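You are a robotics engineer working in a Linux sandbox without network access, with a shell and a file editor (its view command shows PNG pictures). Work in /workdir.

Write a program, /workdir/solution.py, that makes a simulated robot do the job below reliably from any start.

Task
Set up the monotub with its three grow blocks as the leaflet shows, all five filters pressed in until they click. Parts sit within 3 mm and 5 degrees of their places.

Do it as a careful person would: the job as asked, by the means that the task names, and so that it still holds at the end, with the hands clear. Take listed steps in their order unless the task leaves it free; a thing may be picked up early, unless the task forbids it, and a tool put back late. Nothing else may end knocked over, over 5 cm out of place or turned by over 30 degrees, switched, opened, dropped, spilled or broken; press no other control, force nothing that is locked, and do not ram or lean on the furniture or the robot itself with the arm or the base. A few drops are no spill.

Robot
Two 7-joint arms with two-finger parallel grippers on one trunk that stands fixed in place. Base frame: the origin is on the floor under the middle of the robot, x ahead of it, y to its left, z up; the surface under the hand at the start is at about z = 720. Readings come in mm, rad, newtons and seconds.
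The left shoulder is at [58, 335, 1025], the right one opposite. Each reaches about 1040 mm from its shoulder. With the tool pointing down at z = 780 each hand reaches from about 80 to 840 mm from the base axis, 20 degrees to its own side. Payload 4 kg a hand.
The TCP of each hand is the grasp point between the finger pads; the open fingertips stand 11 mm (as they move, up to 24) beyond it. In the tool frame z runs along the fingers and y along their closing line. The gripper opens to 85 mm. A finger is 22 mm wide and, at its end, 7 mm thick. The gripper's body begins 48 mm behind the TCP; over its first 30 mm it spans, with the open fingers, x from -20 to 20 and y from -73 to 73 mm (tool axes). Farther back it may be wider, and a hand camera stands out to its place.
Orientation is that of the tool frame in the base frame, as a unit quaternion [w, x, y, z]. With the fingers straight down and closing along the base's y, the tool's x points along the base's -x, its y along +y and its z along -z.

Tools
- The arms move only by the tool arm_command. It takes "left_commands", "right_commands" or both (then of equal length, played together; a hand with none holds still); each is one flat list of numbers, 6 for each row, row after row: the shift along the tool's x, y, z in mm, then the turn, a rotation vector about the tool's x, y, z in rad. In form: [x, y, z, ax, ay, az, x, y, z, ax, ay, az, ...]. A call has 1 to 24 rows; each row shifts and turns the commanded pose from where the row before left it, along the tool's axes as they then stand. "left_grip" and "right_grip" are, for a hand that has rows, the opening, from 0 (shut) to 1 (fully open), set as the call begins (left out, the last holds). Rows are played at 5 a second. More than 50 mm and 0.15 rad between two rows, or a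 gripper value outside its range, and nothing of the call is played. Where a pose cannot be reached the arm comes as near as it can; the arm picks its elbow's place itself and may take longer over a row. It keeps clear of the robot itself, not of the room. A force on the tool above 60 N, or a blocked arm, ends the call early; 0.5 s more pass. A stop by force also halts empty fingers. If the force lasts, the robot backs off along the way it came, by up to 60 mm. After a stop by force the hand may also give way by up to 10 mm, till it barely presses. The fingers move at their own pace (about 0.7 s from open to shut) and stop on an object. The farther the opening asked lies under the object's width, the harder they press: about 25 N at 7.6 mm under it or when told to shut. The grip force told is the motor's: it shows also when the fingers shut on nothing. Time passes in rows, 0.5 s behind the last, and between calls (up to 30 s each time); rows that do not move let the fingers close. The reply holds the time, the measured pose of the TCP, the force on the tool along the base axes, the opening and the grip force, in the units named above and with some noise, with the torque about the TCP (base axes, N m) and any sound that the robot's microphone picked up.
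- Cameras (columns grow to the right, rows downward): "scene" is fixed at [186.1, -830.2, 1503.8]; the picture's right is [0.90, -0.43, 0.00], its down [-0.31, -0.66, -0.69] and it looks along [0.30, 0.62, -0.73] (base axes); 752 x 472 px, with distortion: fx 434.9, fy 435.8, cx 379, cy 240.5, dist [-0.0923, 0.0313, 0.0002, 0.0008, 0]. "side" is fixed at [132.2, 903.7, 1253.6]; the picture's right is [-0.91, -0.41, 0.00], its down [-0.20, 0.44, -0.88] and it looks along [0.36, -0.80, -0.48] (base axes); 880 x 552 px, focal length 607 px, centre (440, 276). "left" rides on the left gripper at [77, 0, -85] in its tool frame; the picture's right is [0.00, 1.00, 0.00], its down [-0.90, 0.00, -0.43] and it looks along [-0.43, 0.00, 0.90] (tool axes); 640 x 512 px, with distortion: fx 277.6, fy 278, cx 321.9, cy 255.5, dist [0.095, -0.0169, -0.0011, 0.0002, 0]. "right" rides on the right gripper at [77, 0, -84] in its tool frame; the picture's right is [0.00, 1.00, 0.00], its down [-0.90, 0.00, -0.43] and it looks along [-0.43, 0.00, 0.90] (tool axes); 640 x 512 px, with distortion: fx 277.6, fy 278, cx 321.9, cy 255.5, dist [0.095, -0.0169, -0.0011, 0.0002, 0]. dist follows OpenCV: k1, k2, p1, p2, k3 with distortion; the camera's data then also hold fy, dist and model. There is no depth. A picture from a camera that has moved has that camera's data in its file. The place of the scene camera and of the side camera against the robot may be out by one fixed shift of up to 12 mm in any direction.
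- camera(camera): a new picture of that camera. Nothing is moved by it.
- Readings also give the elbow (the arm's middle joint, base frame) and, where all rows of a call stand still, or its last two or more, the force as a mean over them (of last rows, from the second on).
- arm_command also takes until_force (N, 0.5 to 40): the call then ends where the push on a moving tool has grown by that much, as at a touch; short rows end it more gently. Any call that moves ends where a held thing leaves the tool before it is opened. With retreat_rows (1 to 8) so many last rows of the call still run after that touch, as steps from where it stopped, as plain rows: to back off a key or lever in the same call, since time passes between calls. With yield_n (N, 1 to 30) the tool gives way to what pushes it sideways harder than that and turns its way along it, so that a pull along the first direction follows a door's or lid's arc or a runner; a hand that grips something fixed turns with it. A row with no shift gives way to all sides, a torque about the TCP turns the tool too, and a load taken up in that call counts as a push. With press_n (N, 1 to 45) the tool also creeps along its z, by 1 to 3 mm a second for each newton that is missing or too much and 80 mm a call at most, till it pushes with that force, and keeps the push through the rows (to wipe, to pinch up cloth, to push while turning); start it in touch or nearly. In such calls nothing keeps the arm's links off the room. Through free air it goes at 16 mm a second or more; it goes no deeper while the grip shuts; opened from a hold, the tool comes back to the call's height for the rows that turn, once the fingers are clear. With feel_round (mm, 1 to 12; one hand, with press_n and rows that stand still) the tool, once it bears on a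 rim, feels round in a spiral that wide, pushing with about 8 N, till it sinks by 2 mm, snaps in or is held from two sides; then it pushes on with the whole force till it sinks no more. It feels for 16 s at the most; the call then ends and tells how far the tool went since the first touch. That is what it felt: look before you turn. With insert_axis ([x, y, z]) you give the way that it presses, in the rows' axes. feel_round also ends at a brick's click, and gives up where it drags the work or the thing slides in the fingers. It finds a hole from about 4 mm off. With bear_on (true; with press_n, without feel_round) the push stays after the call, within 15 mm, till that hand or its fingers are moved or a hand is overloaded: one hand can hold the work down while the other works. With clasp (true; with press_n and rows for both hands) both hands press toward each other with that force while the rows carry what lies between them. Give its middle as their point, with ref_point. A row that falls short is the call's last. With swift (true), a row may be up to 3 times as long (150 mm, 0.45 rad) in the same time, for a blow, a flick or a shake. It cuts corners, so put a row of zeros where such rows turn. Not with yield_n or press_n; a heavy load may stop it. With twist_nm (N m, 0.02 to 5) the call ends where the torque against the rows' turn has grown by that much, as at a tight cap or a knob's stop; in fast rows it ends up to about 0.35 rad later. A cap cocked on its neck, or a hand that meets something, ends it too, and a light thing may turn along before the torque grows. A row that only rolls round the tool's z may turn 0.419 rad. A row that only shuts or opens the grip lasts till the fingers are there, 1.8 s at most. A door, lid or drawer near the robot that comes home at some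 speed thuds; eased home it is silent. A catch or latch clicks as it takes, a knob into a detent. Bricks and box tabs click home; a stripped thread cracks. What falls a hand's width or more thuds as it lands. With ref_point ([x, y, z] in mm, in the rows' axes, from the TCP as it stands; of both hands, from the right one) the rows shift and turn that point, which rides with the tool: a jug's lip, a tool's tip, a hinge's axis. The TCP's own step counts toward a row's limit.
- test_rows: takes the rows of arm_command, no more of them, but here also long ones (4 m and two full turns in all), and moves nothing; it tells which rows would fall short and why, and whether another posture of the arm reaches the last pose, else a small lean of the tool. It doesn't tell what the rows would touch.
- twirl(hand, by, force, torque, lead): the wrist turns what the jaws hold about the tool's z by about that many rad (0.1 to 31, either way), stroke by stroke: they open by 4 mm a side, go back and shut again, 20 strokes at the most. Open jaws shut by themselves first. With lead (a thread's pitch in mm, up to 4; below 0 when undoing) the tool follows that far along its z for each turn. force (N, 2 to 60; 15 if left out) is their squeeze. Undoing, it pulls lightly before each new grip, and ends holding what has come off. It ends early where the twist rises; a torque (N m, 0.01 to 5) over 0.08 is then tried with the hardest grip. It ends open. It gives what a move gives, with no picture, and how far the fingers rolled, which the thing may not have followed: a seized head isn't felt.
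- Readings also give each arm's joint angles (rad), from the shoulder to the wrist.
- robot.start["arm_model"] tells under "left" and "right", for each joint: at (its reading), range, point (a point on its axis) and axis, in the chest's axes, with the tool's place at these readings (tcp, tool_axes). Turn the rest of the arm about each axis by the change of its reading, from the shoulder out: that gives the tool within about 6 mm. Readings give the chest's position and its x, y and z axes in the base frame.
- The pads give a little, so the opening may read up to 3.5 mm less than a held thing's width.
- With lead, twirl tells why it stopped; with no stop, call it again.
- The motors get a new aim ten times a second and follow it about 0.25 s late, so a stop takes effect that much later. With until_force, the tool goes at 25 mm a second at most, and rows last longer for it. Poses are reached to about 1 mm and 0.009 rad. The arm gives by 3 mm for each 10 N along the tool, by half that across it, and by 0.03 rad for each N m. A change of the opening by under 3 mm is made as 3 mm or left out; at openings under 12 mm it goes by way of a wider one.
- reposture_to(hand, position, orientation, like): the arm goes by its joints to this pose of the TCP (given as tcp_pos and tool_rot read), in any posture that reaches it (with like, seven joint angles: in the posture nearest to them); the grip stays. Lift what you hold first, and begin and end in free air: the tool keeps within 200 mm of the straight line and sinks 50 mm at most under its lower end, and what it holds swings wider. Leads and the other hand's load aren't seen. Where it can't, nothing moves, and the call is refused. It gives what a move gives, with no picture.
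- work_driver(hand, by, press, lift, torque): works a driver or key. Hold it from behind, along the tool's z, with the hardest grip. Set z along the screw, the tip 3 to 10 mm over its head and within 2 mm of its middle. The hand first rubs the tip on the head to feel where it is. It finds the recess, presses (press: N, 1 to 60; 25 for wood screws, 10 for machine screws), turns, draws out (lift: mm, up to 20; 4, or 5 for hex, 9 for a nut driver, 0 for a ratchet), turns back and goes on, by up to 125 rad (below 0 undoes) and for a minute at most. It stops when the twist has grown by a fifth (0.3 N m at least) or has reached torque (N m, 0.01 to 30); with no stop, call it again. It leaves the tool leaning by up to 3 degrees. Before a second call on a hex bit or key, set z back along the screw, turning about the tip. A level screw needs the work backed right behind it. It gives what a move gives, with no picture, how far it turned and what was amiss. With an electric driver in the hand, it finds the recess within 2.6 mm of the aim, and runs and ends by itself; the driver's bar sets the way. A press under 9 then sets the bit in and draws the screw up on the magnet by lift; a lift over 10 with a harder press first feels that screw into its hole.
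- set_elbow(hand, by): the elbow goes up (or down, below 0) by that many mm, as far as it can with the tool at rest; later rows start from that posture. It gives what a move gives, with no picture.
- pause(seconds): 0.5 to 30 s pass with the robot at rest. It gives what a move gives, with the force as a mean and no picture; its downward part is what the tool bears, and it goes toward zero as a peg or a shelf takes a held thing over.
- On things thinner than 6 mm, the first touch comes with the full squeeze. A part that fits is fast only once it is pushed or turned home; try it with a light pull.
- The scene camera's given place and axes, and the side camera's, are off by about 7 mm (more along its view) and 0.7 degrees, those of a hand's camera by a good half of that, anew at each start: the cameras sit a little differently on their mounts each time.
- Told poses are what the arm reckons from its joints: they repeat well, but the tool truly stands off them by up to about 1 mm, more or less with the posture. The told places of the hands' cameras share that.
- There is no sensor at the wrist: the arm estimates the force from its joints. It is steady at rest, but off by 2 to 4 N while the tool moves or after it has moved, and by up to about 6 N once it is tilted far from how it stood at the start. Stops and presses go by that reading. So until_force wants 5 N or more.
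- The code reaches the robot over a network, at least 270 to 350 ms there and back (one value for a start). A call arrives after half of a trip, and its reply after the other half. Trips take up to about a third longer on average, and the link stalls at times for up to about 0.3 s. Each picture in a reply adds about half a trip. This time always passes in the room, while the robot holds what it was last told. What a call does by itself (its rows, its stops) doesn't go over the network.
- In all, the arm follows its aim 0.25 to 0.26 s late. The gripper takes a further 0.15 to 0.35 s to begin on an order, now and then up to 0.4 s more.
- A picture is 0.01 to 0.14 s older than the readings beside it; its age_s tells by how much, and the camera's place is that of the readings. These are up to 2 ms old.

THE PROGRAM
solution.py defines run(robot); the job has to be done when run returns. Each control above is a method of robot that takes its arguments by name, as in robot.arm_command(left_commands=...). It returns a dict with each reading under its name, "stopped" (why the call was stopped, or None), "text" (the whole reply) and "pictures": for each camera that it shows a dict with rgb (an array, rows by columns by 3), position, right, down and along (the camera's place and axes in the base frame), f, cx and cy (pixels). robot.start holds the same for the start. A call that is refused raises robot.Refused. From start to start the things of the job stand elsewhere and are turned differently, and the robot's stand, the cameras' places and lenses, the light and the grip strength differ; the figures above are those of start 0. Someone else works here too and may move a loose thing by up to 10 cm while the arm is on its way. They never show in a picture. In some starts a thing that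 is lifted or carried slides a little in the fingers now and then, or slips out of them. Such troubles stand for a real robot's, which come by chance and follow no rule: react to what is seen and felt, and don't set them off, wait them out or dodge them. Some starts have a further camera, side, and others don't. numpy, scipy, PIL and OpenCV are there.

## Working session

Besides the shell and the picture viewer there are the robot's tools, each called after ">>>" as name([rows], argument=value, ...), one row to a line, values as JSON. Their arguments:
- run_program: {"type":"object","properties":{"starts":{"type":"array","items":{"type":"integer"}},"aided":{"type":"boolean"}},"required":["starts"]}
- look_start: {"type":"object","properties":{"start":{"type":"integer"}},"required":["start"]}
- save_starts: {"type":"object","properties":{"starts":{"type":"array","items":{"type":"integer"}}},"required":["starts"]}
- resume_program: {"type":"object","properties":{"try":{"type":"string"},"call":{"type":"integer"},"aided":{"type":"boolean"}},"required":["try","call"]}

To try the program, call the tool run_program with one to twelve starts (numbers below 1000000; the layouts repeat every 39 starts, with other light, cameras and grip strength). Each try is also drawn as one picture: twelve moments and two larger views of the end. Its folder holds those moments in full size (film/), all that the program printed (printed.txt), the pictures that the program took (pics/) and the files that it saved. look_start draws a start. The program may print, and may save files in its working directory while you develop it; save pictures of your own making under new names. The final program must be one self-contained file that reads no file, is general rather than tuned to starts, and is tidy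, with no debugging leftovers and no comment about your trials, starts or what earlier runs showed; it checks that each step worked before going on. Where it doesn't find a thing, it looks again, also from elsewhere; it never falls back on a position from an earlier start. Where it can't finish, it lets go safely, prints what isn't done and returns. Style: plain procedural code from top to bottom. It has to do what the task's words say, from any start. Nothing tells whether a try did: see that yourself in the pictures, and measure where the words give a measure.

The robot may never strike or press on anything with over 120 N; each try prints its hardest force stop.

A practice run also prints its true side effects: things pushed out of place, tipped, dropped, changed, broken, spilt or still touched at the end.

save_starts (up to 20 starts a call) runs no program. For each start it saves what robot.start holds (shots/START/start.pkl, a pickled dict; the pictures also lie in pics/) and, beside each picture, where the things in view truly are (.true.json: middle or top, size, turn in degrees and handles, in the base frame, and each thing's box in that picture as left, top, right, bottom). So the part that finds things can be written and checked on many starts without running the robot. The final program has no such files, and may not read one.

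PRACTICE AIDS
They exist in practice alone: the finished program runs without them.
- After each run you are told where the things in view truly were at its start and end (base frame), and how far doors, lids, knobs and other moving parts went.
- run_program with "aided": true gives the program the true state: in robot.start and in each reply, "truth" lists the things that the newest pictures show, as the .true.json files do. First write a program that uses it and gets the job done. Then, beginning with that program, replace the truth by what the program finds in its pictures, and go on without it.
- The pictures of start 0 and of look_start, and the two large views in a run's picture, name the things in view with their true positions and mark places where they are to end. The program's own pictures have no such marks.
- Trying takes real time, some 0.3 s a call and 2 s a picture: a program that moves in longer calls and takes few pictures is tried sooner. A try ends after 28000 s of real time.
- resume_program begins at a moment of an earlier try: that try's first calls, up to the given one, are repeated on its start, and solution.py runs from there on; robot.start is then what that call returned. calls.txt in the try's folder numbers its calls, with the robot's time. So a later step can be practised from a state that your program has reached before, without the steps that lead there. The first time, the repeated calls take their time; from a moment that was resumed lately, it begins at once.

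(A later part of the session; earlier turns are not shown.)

```bash
cd /workdir && cat tmp/judge.py && cat tmp/endj.py
```

```text
"""final errors from the last truth of each part in an aided run, and a digest of the log"""
import sys,re,glob,pickle,numpy as np
def rot(a): a=np.radians(a); return np.array([[np.cos(a),np.sin(a)],[-np.sin(a),np.cos(a)]])
def errors(T):
    def one(n): return [t for t in T if t['name']==n]
    if not one('monotub'): return 'no tub'
    tub=one('monotub')[0]; out=[]
    def loc(t,b): return rot(b['yaw'])@(np.array(t['centre'][:2])-b['centre'][:2])
    def rep(tag,t,b,spots,z,per=180):
        p=loc(t,b); e=min(np.linalg.norm(p-s) for s in np.array(spots,float)); a=abs((t['yaw']-b['yaw']+per/2)%per-per/2) if per else 0
        dz=t['centre'][2]-z
        out.append('%s%.1f'%(tag,e)+('/a%.0f'%a if a>2 else '')+('/z%+.0f'%dz if abs(dz)>1 else '')+('!!' if e>3 or a>5 or abs(dz)>2 else ''))
    for t in one('drain grid'): rep('G',t,tub,[(0,0)],744)
    for t in one('grow block'): rep('B',t,tub,[(0,0),(82.5,0),(-82.5,0)],762)
    for t in one('vent filter'): rep('V',t,tub,[(x,y) for x in(-158,158) for y in(-45,45)],812,0)
    for lid in one('monotub lid'):
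        rep('L',lid,tub,[(0,0)],860)
        for t in one('mist nozzle'): rep('N',t,lid,[(-88,-50),(88,50)],867,0)
        for t in one('humidity gauge'): rep('H',t,lid,[(-88,42),(88,-42)],859,0)
        for t in one('air fan'): rep('F',t,lid,[(85,0),(-85,0)],866,90)
        for t in one('fan filter'): rep('C',t,lid,[(85,0),(-85,0)],881,0)
    return ' '.join(out)+('' if len(out)==13 else ' (%d)'%len(out))
for d in sorted(sum([glob.glob(a) for a in sys.argv[1:]],[]),key=lambda d:int(d.split('start')[-1])):
    L=open(d+'/log.txt').read().split('\n')
    takes=sum(' take ' in l for l in L); 
    ev=[l.split()[0]+':'+' '.join(l.split()[2:])[:50] for l in L if re.search('SETBACK|felt|Traceback|Error|UNFLIP|SHORT|EASE|PULL|REFUSED',l)]
    st=[l for l in L if ' stopped ' in l and 'left the tool' not in l]
    log=pickle.load(open(d+'/log.pkl','rb')); T={}
    for nm,kw,r in log[-2:]:
        if kw.get('camera') in('scene','side'):
            for t in r.get('truth') or []: T[(t['name'],tuple(t['centre']))]=t
    print(d[5:],'takes',takes,'rises',sum(' search ' in l and int(l.split()[0])>14 for l in L),'stops',len(st),'|',errors(list(T.values())) if T else '')
    if ev: print('     ',ev[:14])
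"""errors from pasted 'truly, at the end' lines: 'START: text'"""
import sys,re
src=open('/workdir/tmp/judge.py').read().split('for d in sorted')[0]
exec(src)
for line in sys.stdin:
    if not line.strip(): continue
    tag,txt=line.split(':',1)
    T=[dict(name=m[0].strip(),centre=[float(v) for v in m[1].split(',')],yaw=float(m[2])) for m in re.findall(r'([a-z ]+?) middle \[([^\]]+)\], turned (-?[\d.]+)',txt)]
    print(tag,errors(T))
```

```bash
cd /workdir && cat tmp/blk.py | head -50; grep -n '^def ' src/f_act.py
```

```text
import re,glob,numpy as np,sys
rows=[]
for d in sorted(sum([glob.glob(a) for a in sys.argv[1:]],[])):
    L=open(d+'/log.txt').read().split('\n')
    idx=[i for i,l in enumerate(L) if ' CHECK ' in l]
    if not idx: continue
    C=[l for l in L[:idx[-1]] if ' CONTENT ' in l][-4:]
    P=[[float(x) for x in re.findall(r'-?\d+\.\d',l.split('(')[1])] for l in C]
    g=P[0]; a=np.radians((g[5]+90)%180-90)
    for b in P[1:]:
        x=82.5*round(b[0]/82.5)
        et=np.array([b[0]-x,b[1]]); eg=et-np.array([g[0],g[1]+x*a])
        rows.append((np.linalg.norm(et).round(2),np.linalg.norm(eg).round(2),x,et.round(1),np.array(g[:2]),d[5:]))
rows.sort(key=lambda r:-max(r[:2]))
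for r in rows[:10]: print(*r)
E=np.array([r[:2] for r in rows]); print(len(E),np.percentile(E,[50,90,97],axis=0).T)
S=np.array([[r[3][0]*np.sign(r[2]),r[3][1]] for r in rows if r[2]]); print('side blocks',S.mean(0),S.std(0))
S=np.array([r[3] for r in rows if not r[2]]); print('middle',S.mean(0),S.std(0))
S=np.array([r[4] for r in rows if not r[2]]); print('grid',S.mean(0),S.std(0))
3:def follow(hand):
14:def go(hand, *poses, **options):
20:def creep(hand, *poses, step=5.0, force=8):
26:def close_in(hand, pose):
35:def load_of(hand):
44:def drawn_out(hand, tool):
50:def rise(hand, height):
57:def flipped(hand):
63:def unflip(hand):
78:def ease(hand):
85:def route(hand, pose, step, opening):
98:def travel(hand, pose, opening=None):
114:def reach(hand, pose, opening=None):
118:def park(hand):
125:def tour():
144:def views_round(place, radius):
158:def examine(thing, overview):
173:def find_all(views, things):
184:def survey():
197:def first_survey():
224:def stays(thing, view):
239:def watch(hand):
254:def take(way):
282:def let_go(hand, way):
294:def set_aside(hand, *seats):
315:def aim(hand, seats, offset):
340:def clears_rim(hand, goal):
347:def lower(hand, goal, entry):
365:def shove_grid(hand, goal):
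382:def press(shifts):
401:def put_in(hand, seats):
421:def brace(hand, grip):
431:def unbrace(hand):
437:def pull_tub(way):
449:def enter_vent(hand, goal):
474:def push_in(hand, seats):
497:def look_at_seat(hand, thing):
515:def seated(thing, seat):
529:def free_hands():
541:def sitter(kind, seats):
550:def bring(kind, seats):
578:def install(kind, seats):
597:def blocks_stay():
617:def fill_tub():
626:def assemble():
640:def clear_away():
652:def begin(robot):
666:def run(robot):
```

```bash
cd /workdir && sed -n 250,700p src/f_act.py
```

```text
# ---------------------------------------------------------------- taking and putting

def take(way):
    """Takes a thing as planned, looking at it on the way down. Tells False if it has been moved."""
    hand, thing, grip, outward = way.hand, way.thing, way.grip, way.take.exit.outward
    note('take', thing.kind.name, hand, tool_angles(hand, thing.pose @ way.take.tool).round(), round(way.cost, 1), way.take.opening)  #D
    park(OTHER[hand])
    reach(hand, shifted(thing.pose @ way.take.tool, EXIT * outward + 65 * UP), way.take.opening)
    if not stays(thing, look(hand)):
        return False
    go(hand, shifted(thing.pose @ way.take.tool, EXIT * outward), step=20, rest=2)
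    if not stays(thing, look(hand)):
        return False
    arrived = creep(hand, thing.pose @ way.take.tool)
    if not stays(thing, look(hand)):
        rise(hand, 0)
        return False
    expect(arrived, f'something is in the way at the {thing.kind.name}')
    excess = set_grip(hand, grip.width - 12) - grip.width
    note('width', width_of(hand))  #D
    most = {GRID.name: 12, BLOCK.name: 5}.get(thing.kind.name, 3)
    expect(-3.6 < excess < most, f'the fingers missed the {thing.kind.name}')
    in_wall = thing.kind is VENT and any(apart(KIT.tub.pose @ vent, thing.pose)[0] < 25 for vent in VENTS)
    outward = thing.pose[:3, 0] if in_wall else outward
    thing.grip, thing.width, thing.sought, BOT.held[hand] = grip.tool, grip.width, [], thing
    go(hand, shifted(BOT.tool[hand], EXIT * outward), step=8)
    expect(find_in_hand(thing, look(hand)), f'the {thing.kind.name} cannot be made out in the fingers')
    return True


def let_go(hand, way):
    """Opens a hand and draws it up, clear of what it held."""
    BOT.held[hand] = None
    set_grip(hand, way.opening)
    if way.seat.by_wall:
        target = parting(place_of(way.seat), BOT.tool[hand], width_of(hand))
        for _ in range(3):
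            go(hand, halfway(BOT.tool[hand], target), step=1.5)
        go(hand, target, step=1)
    go(hand, shifted(BOT.tool[hand], 40 * way_out(BOT.tool[hand])), step=10)


def set_aside(hand, *seats):
    """Sets the held thing down on the table, on one of some seats or else wherever it can, from a little
    higher if the fingers are in the way. Tells whether its pose is sure."""
    thing = BOT.held[hand]
    choices = chain([seats], resting_seats(thing, 300, (0, 6, 12)))
    way = next(filter(None, (plan_put(hand, thing, some, thing.grip, thing.width) for some in choices)), None)
    expect(way, f'there is no room to set the {thing.kind.name} down')
    goal = KIT.table.pose @ way.local
    note('aside', show(goal), tool_angles(hand, goal @ thing.grip).round(), round(way.cost, 1))  #D
    if thing.doubtful:
        reach(hand, raised(goal, 130 + thing.kind.radius / 2) @ thing.grip)
        creep(hand, raised(goal, 35) @ thing.grip)
    else:
        reach(hand, raised(goal, 35) @ thing.grip)
    seen = find_in_hand(thing, look(hand))
    arrived = creep(hand, goal @ thing.grip, step=3)
    let_go(hand, way)
    thing.pose = goal
    return seen and arrived and max(apart(way.seat.lean, at())) < 3


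def aim(hand, seats, offset):
    """Brings the held thing to an offset from the best of its seats, and looks at both. Returns the way."""
    thing = BOT.held[hand]
    big = thing.kind.radius > 100
    for _ in range(4):
        way = plan_put(hand, thing, seats, thing.grip, thing.width)
        expect(way, f'the {thing.kind.name} cannot be put in its place as it is held')
        held = place_of(way.seat) @ offset @ inv(way.seat.local) @ way.local
        reach(hand, raised(held, way.seat.entry + 20) @ thing.grip)
        view, tub, grip = look(hand), KIT.tub.pose, thing.grip
        still = stays(KIT.top, watch(OTHER[hand]) if big else view)
        expect(find_in_hand(thing, view), f'the {thing.kind.name} cannot be made out in the fingers')
        follow(hand)
        if still and apart(grip, thing.grip)[1] < 3:
            if thing.kind is BLOCK:
                settle(KIT.tub, fit_filled_tub(KIT.tub.pose, [view]).pose)
                note('FILLED', show(inv(tub) @ KIT.tub.pose))  #D
            if big and apart(tub, KIT.tub.pose)[0] < 2.5:
                settle(KIT.tub, halfway(tub, KIT.tub.pose))
            note('put', thing.kind.name, tool_angles(hand, way.seat.base.pose @ way.local @ thing.grip).round(), round(way.cost, 1))  #D
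            return way
        park(OTHER[hand])
    raise Setback('things do not keep still')


def clears_rim(hand, goal):
    """Dips the grid into the tub. Tells False if it catches on the rim, which swings it in the fingers unfelt."""
    thing, grip = BOT.held[hand], BOT.held[hand].grip
    arrived = creep(hand, raised(goal, 108) @ grip)
    return find_in_hand(thing, look(hand)) and arrived and apart(grip, thing.grip)[1] < 4


def lower(hand, goal, entry):
    """Lowers the held thing from the height entry to a pose. Tells whether it got there."""
    thing = BOT.held[hand]
    if entry > 50:
        go(hand, raised(goal, entry) @ thing.grip, step=10)
        if (thing.kind is GRID and not clears_rim(hand, goal)) or not creep(hand, raised(goal, 20) @ thing.grip):
            return False
        find_in_hand(thing, look(hand))
        entry = 16
    go(hand, raised(goal, entry) @ thing.grip, step=10)
    close_in(hand, raised(goal, entry) @ thing.grip)
    if creep(hand, raised(goal, 2.5) @ thing.grip, step=3) and not BOT.reply['stopped']:
        close_in(hand, raised(goal, 2.5) @ thing.grip)
        creep(hand, goal @ thing.grip, step=1)
    note('lowered', show(inv(goal) @ thing.pose), force_on(hand))  #D
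    return thing.pose[2, 3] - goal[2, 3] < 3.5


def shove_grid(hand, goal):
    """Shoves the grid back to the middle of the tub with the block that is held at a goal in its middle pocket,
    and lowers the block there. Tells whether it got there."""
    thing, offset, axes = BOT.held[hand], grid_offset(), KIT.tub.pose[:3, :2]
    goal = at(*(KIT.tub.pose - goal)[:2, 3]) @ goal
    middle = raised(goal, 2.5) @ thing.grip
    aside = shifted(middle, -POCKET_PLAY * axes @ np.clip(offset @ axes, -1, 1))
    if creep(hand, middle, aside, step=1, force=15):
        close_in(hand, aside)
    note('SHOVED', offset.round(1), show(inv(aside) @ BOT.tool[hand]), force_on(hand))  #D
    go(hand, middle, step=2)
    for other in [other for other in KIT.things if other.kind is BLOCK and off_pocket(other) < 8] + [KIT.grid]:
        other.pose = shifted(other.pose, -offset)
    find_in_hand(thing, look(hand))
    return lower(hand, goal, 4)


def press(shifts):
    """Pushes on in small steps till there is a click, then eases off. Tells whether it clicked."""
    hand = list(shifts)[0]
    before, steps = force_on(hand), 0

    def push():
        return (before - force_on(hand)) @ unit(shifts[hand])
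    while 'snap' not in BOT.heard and steps < 22 and push() < 34:
        nudge(shifts)
        steps += 1
    note('pressed', steps, BOT.heard, [force_on(h) for h in shifts])  #D
    while push() > 2 and steps > 0:
        back = min(max(int(push() / 5), 1), steps)
        nudge({name: -back * shift for name, shift in shifts.items()})
        steps -= back
    follow(hand)
    return 'snap' in BOT.heard


def put_in(hand, seats):
    """Lowers the held thing into one of its seats; the fan filter is pressed home."""
    thing = BOT.held[hand]
    for _ in range(3):
        way = aim(hand, seats, at())
        goal, BOT.heard = way.seat.base.pose @ way.local, ''
        if thing.kind is CAP:
            done = thing.clicked = lower(hand, raised(goal, 2.5), way.seat.entry) and press({hand: -1.2 * UP})
        else:
            done = lower(hand, goal, way.seat.entry)
        if done and thing.kind is BLOCK and not way.seat.by_wall and norm(grid_offset()) > 2.2:
            done = shove_grid(hand, goal)
        if done:
            let_go(hand, way)
            thing.pose = place_of(way.seat)
            return
        go(hand, raised(goal, way.seat.entry) @ thing.grip, step=12)
    expect(False, f'the {thing.kind.name} does not go into its place')


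def brace(hand, grip):
    """Pinches a wall of the tub. Tells False if the tub has been moved."""
    reach(hand, raised(KIT.tub.pose @ grip, 60), 30)
    if not stays(KIT.tub, look(hand)):
        return False
    expect(creep(hand, raised(KIT.tub.pose @ grip, 35), KIT.tub.pose @ grip), 'something is in the way at the wall')
    expect(0.8 < set_grip(hand, 0) < 6, 'the fingers missed the wall')
    return True


def unbrace(hand):
    set_grip(hand, width_of(hand) + 18)
    rise(hand, 0)
    park(hand)


def pull_tub(way):
    """Pulls the tub along the table by one of its walls."""
    note('PULL', way.hand, way.shift.round())  #D
    park(OTHER[way.hand])
    if brace(way.hand, way.tool):
        KIT.pulled, before = True, BOT.tool[way.hand]
        creep(way.hand, shifted(before, way.shift), step=2, force=25)
        settle(KIT.tub, shifted(KIT.tub.pose, (BOT.tool[way.hand] - before)[:3, 3] * (1, 1, 0)))
        expect(locate(KIT.tub, [look(way.hand)]), 'the tub is not where it was pulled')
        unbrace(way.hand)


def enter_vent(hand, goal):
    """Brings the held filter's stem into a vent and presses it home. Tells whether it clicked."""
    thing, outward = BOT.held[hand], goal[:3, 0]
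    before, nearly, home = (shifted(goal, gap * outward) @ thing.grip for gap in (NEARLY + 12, NEARLY, 1))

    def gap():
        return (thing.pose - goal)[:3, 3] @ outward
    go(hand, raised(before, 60), step=20)
    expect(creep(hand, before, nearly) or creep(hand, nearly), 'something is in the way at the vent')
    go(hand, nearly)
    BOT.heard = ''
    if not creep(hand, home, step=1.5):
        note('again', show(inv(goal) @ thing.pose), force_on(hand))  #D
        creep(hand, home, step=1, force=10)
    note('entered', show(inv(goal) @ thing.pose), force_on(hand))  #D
    if gap() > 8.5:
        send({hand: []}, 4, press_n=10, feel_round=4, insert_axis=(-outward @ BOT.tool[hand][:3, :3]).tolist())
        follow(hand)
        note('felt', show(inv(goal) @ thing.pose), force_on(hand), BOT.reply['text'][:300])  #D
    if gap() < 8.5 and press({hand: -1.2 * outward, OTHER[hand]: 1.2 * outward}):
        return True
    creep(hand, shifted(BOT.tool[hand], 35 * outward), step=3, force=20)
    return gap() < 12


def push_in(hand, seats):
    """Pushes the held filter into a vent till it clicks, while the other hand holds the tub."""
    thing, helper = BOT.held[hand], OTHER[hand]
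    for _ in range(3):
        way = aim(hand, seats, at(55) if thing.grip[0, 0] < 0 else at(10, 0, 45))
        if not brace(helper, way.brace.tool):
            park(helper)
            continue
        view = look(hand)
        expect(locate(KIT.tub, [view]) and find_in_hand(thing, view), 'the filter or its vent cannot be seen')
        goal = KIT.tub.pose @ way.local
        thing.clicked = enter_vent(hand, goal)
        if thing.clicked:
            BOT.held[hand], thing.pose = None, goal
            set_grip(hand, way.opening)
            go(hand, shifted(BOT.tool[hand], 12 * goal[:3, 0]), step=12)
        go(hand, raised(shifted(goal, 40 * goal[:3, 0]), 30) @ thing.grip, step=12)
        unbrace(helper)
        if thing.clicked:
            return
    expect(False, 'the vent filter does not click')


def look_at_seat(hand, thing):
    """Measures a thing that has been let go in its seat, and what it sits on."""
    go(hand, raised(BOT.tool[hand], 125 if thing.kind.radius > 50 else 25), opening=OPEN)
    view, before = look(hand), KIT.top.pose
    if thing.kind is not LID:
        expect(locate(KIT.top, [view]), 'the tub is not where it was')
    if thing.kind is BLOCK:
        measure_contents(view)
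    pose = thing.pose = KIT.top.pose @ inv(before) @ thing.pose
    result = fit_thing(thing, pose, [view], PERCHED)
    note('SITS', thing.kind.name, show(inv(pose) @ result.pose), round(result.share, 2), result.count)  #D
    expect(result.share > thing.kind.sure - 0.1, f'the {thing.kind.name} is not where it was put')
    if thing.kind is not VENT and abs(result.pose - pose)[2, 3] < 4.5 and tilt_of(result.pose) < 4:
        result = fit_thing(thing, pose, [view])
        note('LEVEL', thing.kind.name, show(inv(pose) @ result.pose), round(result.share, 2), result.count)  #D
    thing.pose = result.pose


def seated(thing, seat):
    """Whether a thing is in a seat. A filter must have clicked, and then sits fast."""
    kind, error = thing.kind, inv(place_of(seat)) @ likest(thing.kind, thing.pose, place_of(seat))
    shift = carry(error, kind.middle) - kind.middle
    if thing.placed or kind is VENT or kind is CAP:
        return (thing.placed or thing.clicked) and norm(shift) < 6
    askew = apart(error, at())[1] if kind.period else tilt_of(error)
    slack = {GRID.name: 1.9, BLOCK.name: 2.5, LID.name: 2.2}.get(kind.name, 4)    # the others are held by their holes
    miss = off_pocket(thing) if kind is BLOCK and norm(shift) < 8 else norm(shift[:2])
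    return miss < slack + 0.15 * np.clip(thing.puts - 1, 0, 3) and abs(shift[2]) < 3 and askew < 3.5


# ---------------------------------------------------------------- the job

def free_hands():
    """Takes the empty hands out of the way, and sets down what the others hold."""
    for hand in HANDS:
        if not BOT.held[hand] and apart(BOT.tool[hand], PARKED[hand])[0] > 20:
            set_grip(hand, width_of(hand) + 16)
            rise(hand, 1000)
            park(hand)
    for hand in HANDS:
        if BOT.held[hand]:
            set_aside(hand)


def sitter(kind, seats):
    """The part of a kind that is in one of some seats, and from now on counts as placed, or None."""
    for thing, seat in product(KIT.things, seats):
        if thing.kind is kind and seated(thing, seat):
            thing.pose, thing.placed = likest(kind, thing.pose, place_of(seat)), True
            return thing
    return None


def bring(kind, seats):
    """Brings a part of a kind into one of some seats, or does what is needed before that."""
    things = loose_ones(kind)
    pull = things and kind is VENT and not KIT.pulled and plan_pull(things[0], seats)
    if pull:
        pull_tub(pull)
        return
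    way = plan_step(things, seats)
    for thing in things:
        thing.doubtful = not way
    expect(way, f'no {kind.name} is found that can be brought to its place')
    hand, thing, tool = way.hand, way.thing, way.thing.pose @ way.take.tool
    try:
        if not take(way):
            return
        if way.put.seat.base is KIT.table:
            fallen = tilt_of(likest(kind, thing.pose, at())) > 45
            thing.doubtful = not set_aside(hand, way.put.seat) or fallen
            return
        thing.puts += 1
        (push_in if kind is VENT else put_in)(hand, seats)
        look_at_seat(hand, thing)
    except Setback:
        thing.doubtful = True
        thing.failed += [(hand, tool)] if known(thing) else []
        raise


def install(kind, seats):
    """Sees to it that a part of a kind is in one of some seats, trying again where something goes wrong."""
    upset = False
    for _ in range(12):
        try:
            if upset or any(thing.doubtful for thing in loose_ones()):
                free_hands()
                survey()
            upset = False
            if not sitter(kind, seats):
                bring(kind, seats)
            if sitter(kind, seats):
                return sitter(kind, seats)
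        except Setback as setback:
            print(f'Looking again, as {setback}.')
            upset = True
    raise Setback(f'the {kind.name} could not be put in its place')


def blocks_stay():
    """Looks into the tub. Tells whether its blocks are still in their seats; those that are not count as loose."""
    blocks = [thing for thing in KIT.things if thing.kind is BLOCK]
    target, heights = carry(KIT.tub.pose, (0, 0, 70)), terrain(130)
    post = cheapest(post for hand in HANDS for post in posts_for(hand, target, target + (-40, 0, 280), heights))
    if post:
        park(OTHER[post.hand])
        travel(post.hand, post.tool, OPEN)
        view = look(post.hand)
        locate(KIT.tub, [view])
        measure_contents(view)
        for block in blocks:
            result = fit_thing(block, block.pose, [view], PERCHED)
            distance, angle = apart(block.pose, result.pose)
            block.doubtful = result.share < BLOCK.sure - 0.15 or distance > 5 or angle > 4
            note('CHECK', round(off_pocket(block), 2), round(result.share, 2), result.count)  #D
            block.placed = off_pocket(block) < 2.6 and not block.doubtful
    return all(block.placed for block in blocks)


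def fill_tub():
    """The steps before the lid. The middle block goes in first, so that its weight holds the grid in place."""
    install(GRID, [seat_of(KIT.tub, at(z=4), 135)])
    for x in POCKETS:
        install(BLOCK, block_seats(x))
    for vent in sorted(VENTS, key=lambda vent: -(KIT.tub.pose @ vent)[0, 3]):
        install(VENT, vent_seats(vent))


def assemble():
    """The steps of the leaflet, in its order."""
    fill_tub()
    for _ in range(3):
        if blocks_stay():
            break
        fill_tub()
    KIT.top = install(LID, [seat_of(KIT.tub, at(z=120) @ rz(yaw), 18) for yaw in (0, 180)])
    install(NOZZLE, [seat_of(KIT.top, at(*NOZZLE_HOLE, 5), 22)])
    install(GAUGE, [seat_of(KIT.top, at(*GAUGE_HOLE, 6), 22)])
    fan = install(FAN, [seat_of(KIT.top, at(*FAN_HOLE, 14), 18)])
    install(CAP, [seat_of(fan, at(z=18), 16)])


def clear_away():
    """Leaves the hands empty and out of the way. A thing that finds no room is set down where it is."""
    try:
        free_hands()
    except Setback:
        for hand in HANDS:
            if BOT.held[hand]:
                move({hand: [raised(BOT.tool[hand], TABLE - BOT.tool[hand][2, 3])]}, step=5, until_force=6)
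                set_grip(hand, width_of(hand) + 16)
                move({hand: [raised(BOT.tool[hand], 120)]})


def begin(robot):
    BOT.robot, BOT.tool, BOT.heard = robot, {}, ''
    BOT.gain = {hand: np.ones(3) for hand in HANDS}
    BOT.mount = {hand: MOUNT for hand in HANDS}
    BOT.held = {hand: None for hand in HANDS}
    keep(robot.start)
    unknown = at(*WHOLE_TABLE[0], -2000)
    KIT.things = [Record(kind=kind, pose=unknown, last=unknown, placed=kind is TUB, clicked=False, doubtful=False,
                         examined=False, sought=[], failed=[], puts=0) for kind in PARTS]
    KIT.tub, KIT.top, KIT.grid = KIT.things[0], KIT.things[0], KIT.things[2]
    KIT.table = Record(pose=at(z=TABLE))
    KIT.area, KIT.tours, KIT.pulled = np.array([[(1, 0, 0, -900)]]), 0, False


def run(robot):
    begin(robot)
    try:
        first_survey()
        assemble()
    except Setback as setback:
        print(f'Stopping, as {setback}.')
    clear_away()
    undone = [thing.kind.name for thing in loose_ones()]
    print('Not in place: ' + ', '.join(undone) + '.' if undone else 'The monotub is set up.')
```

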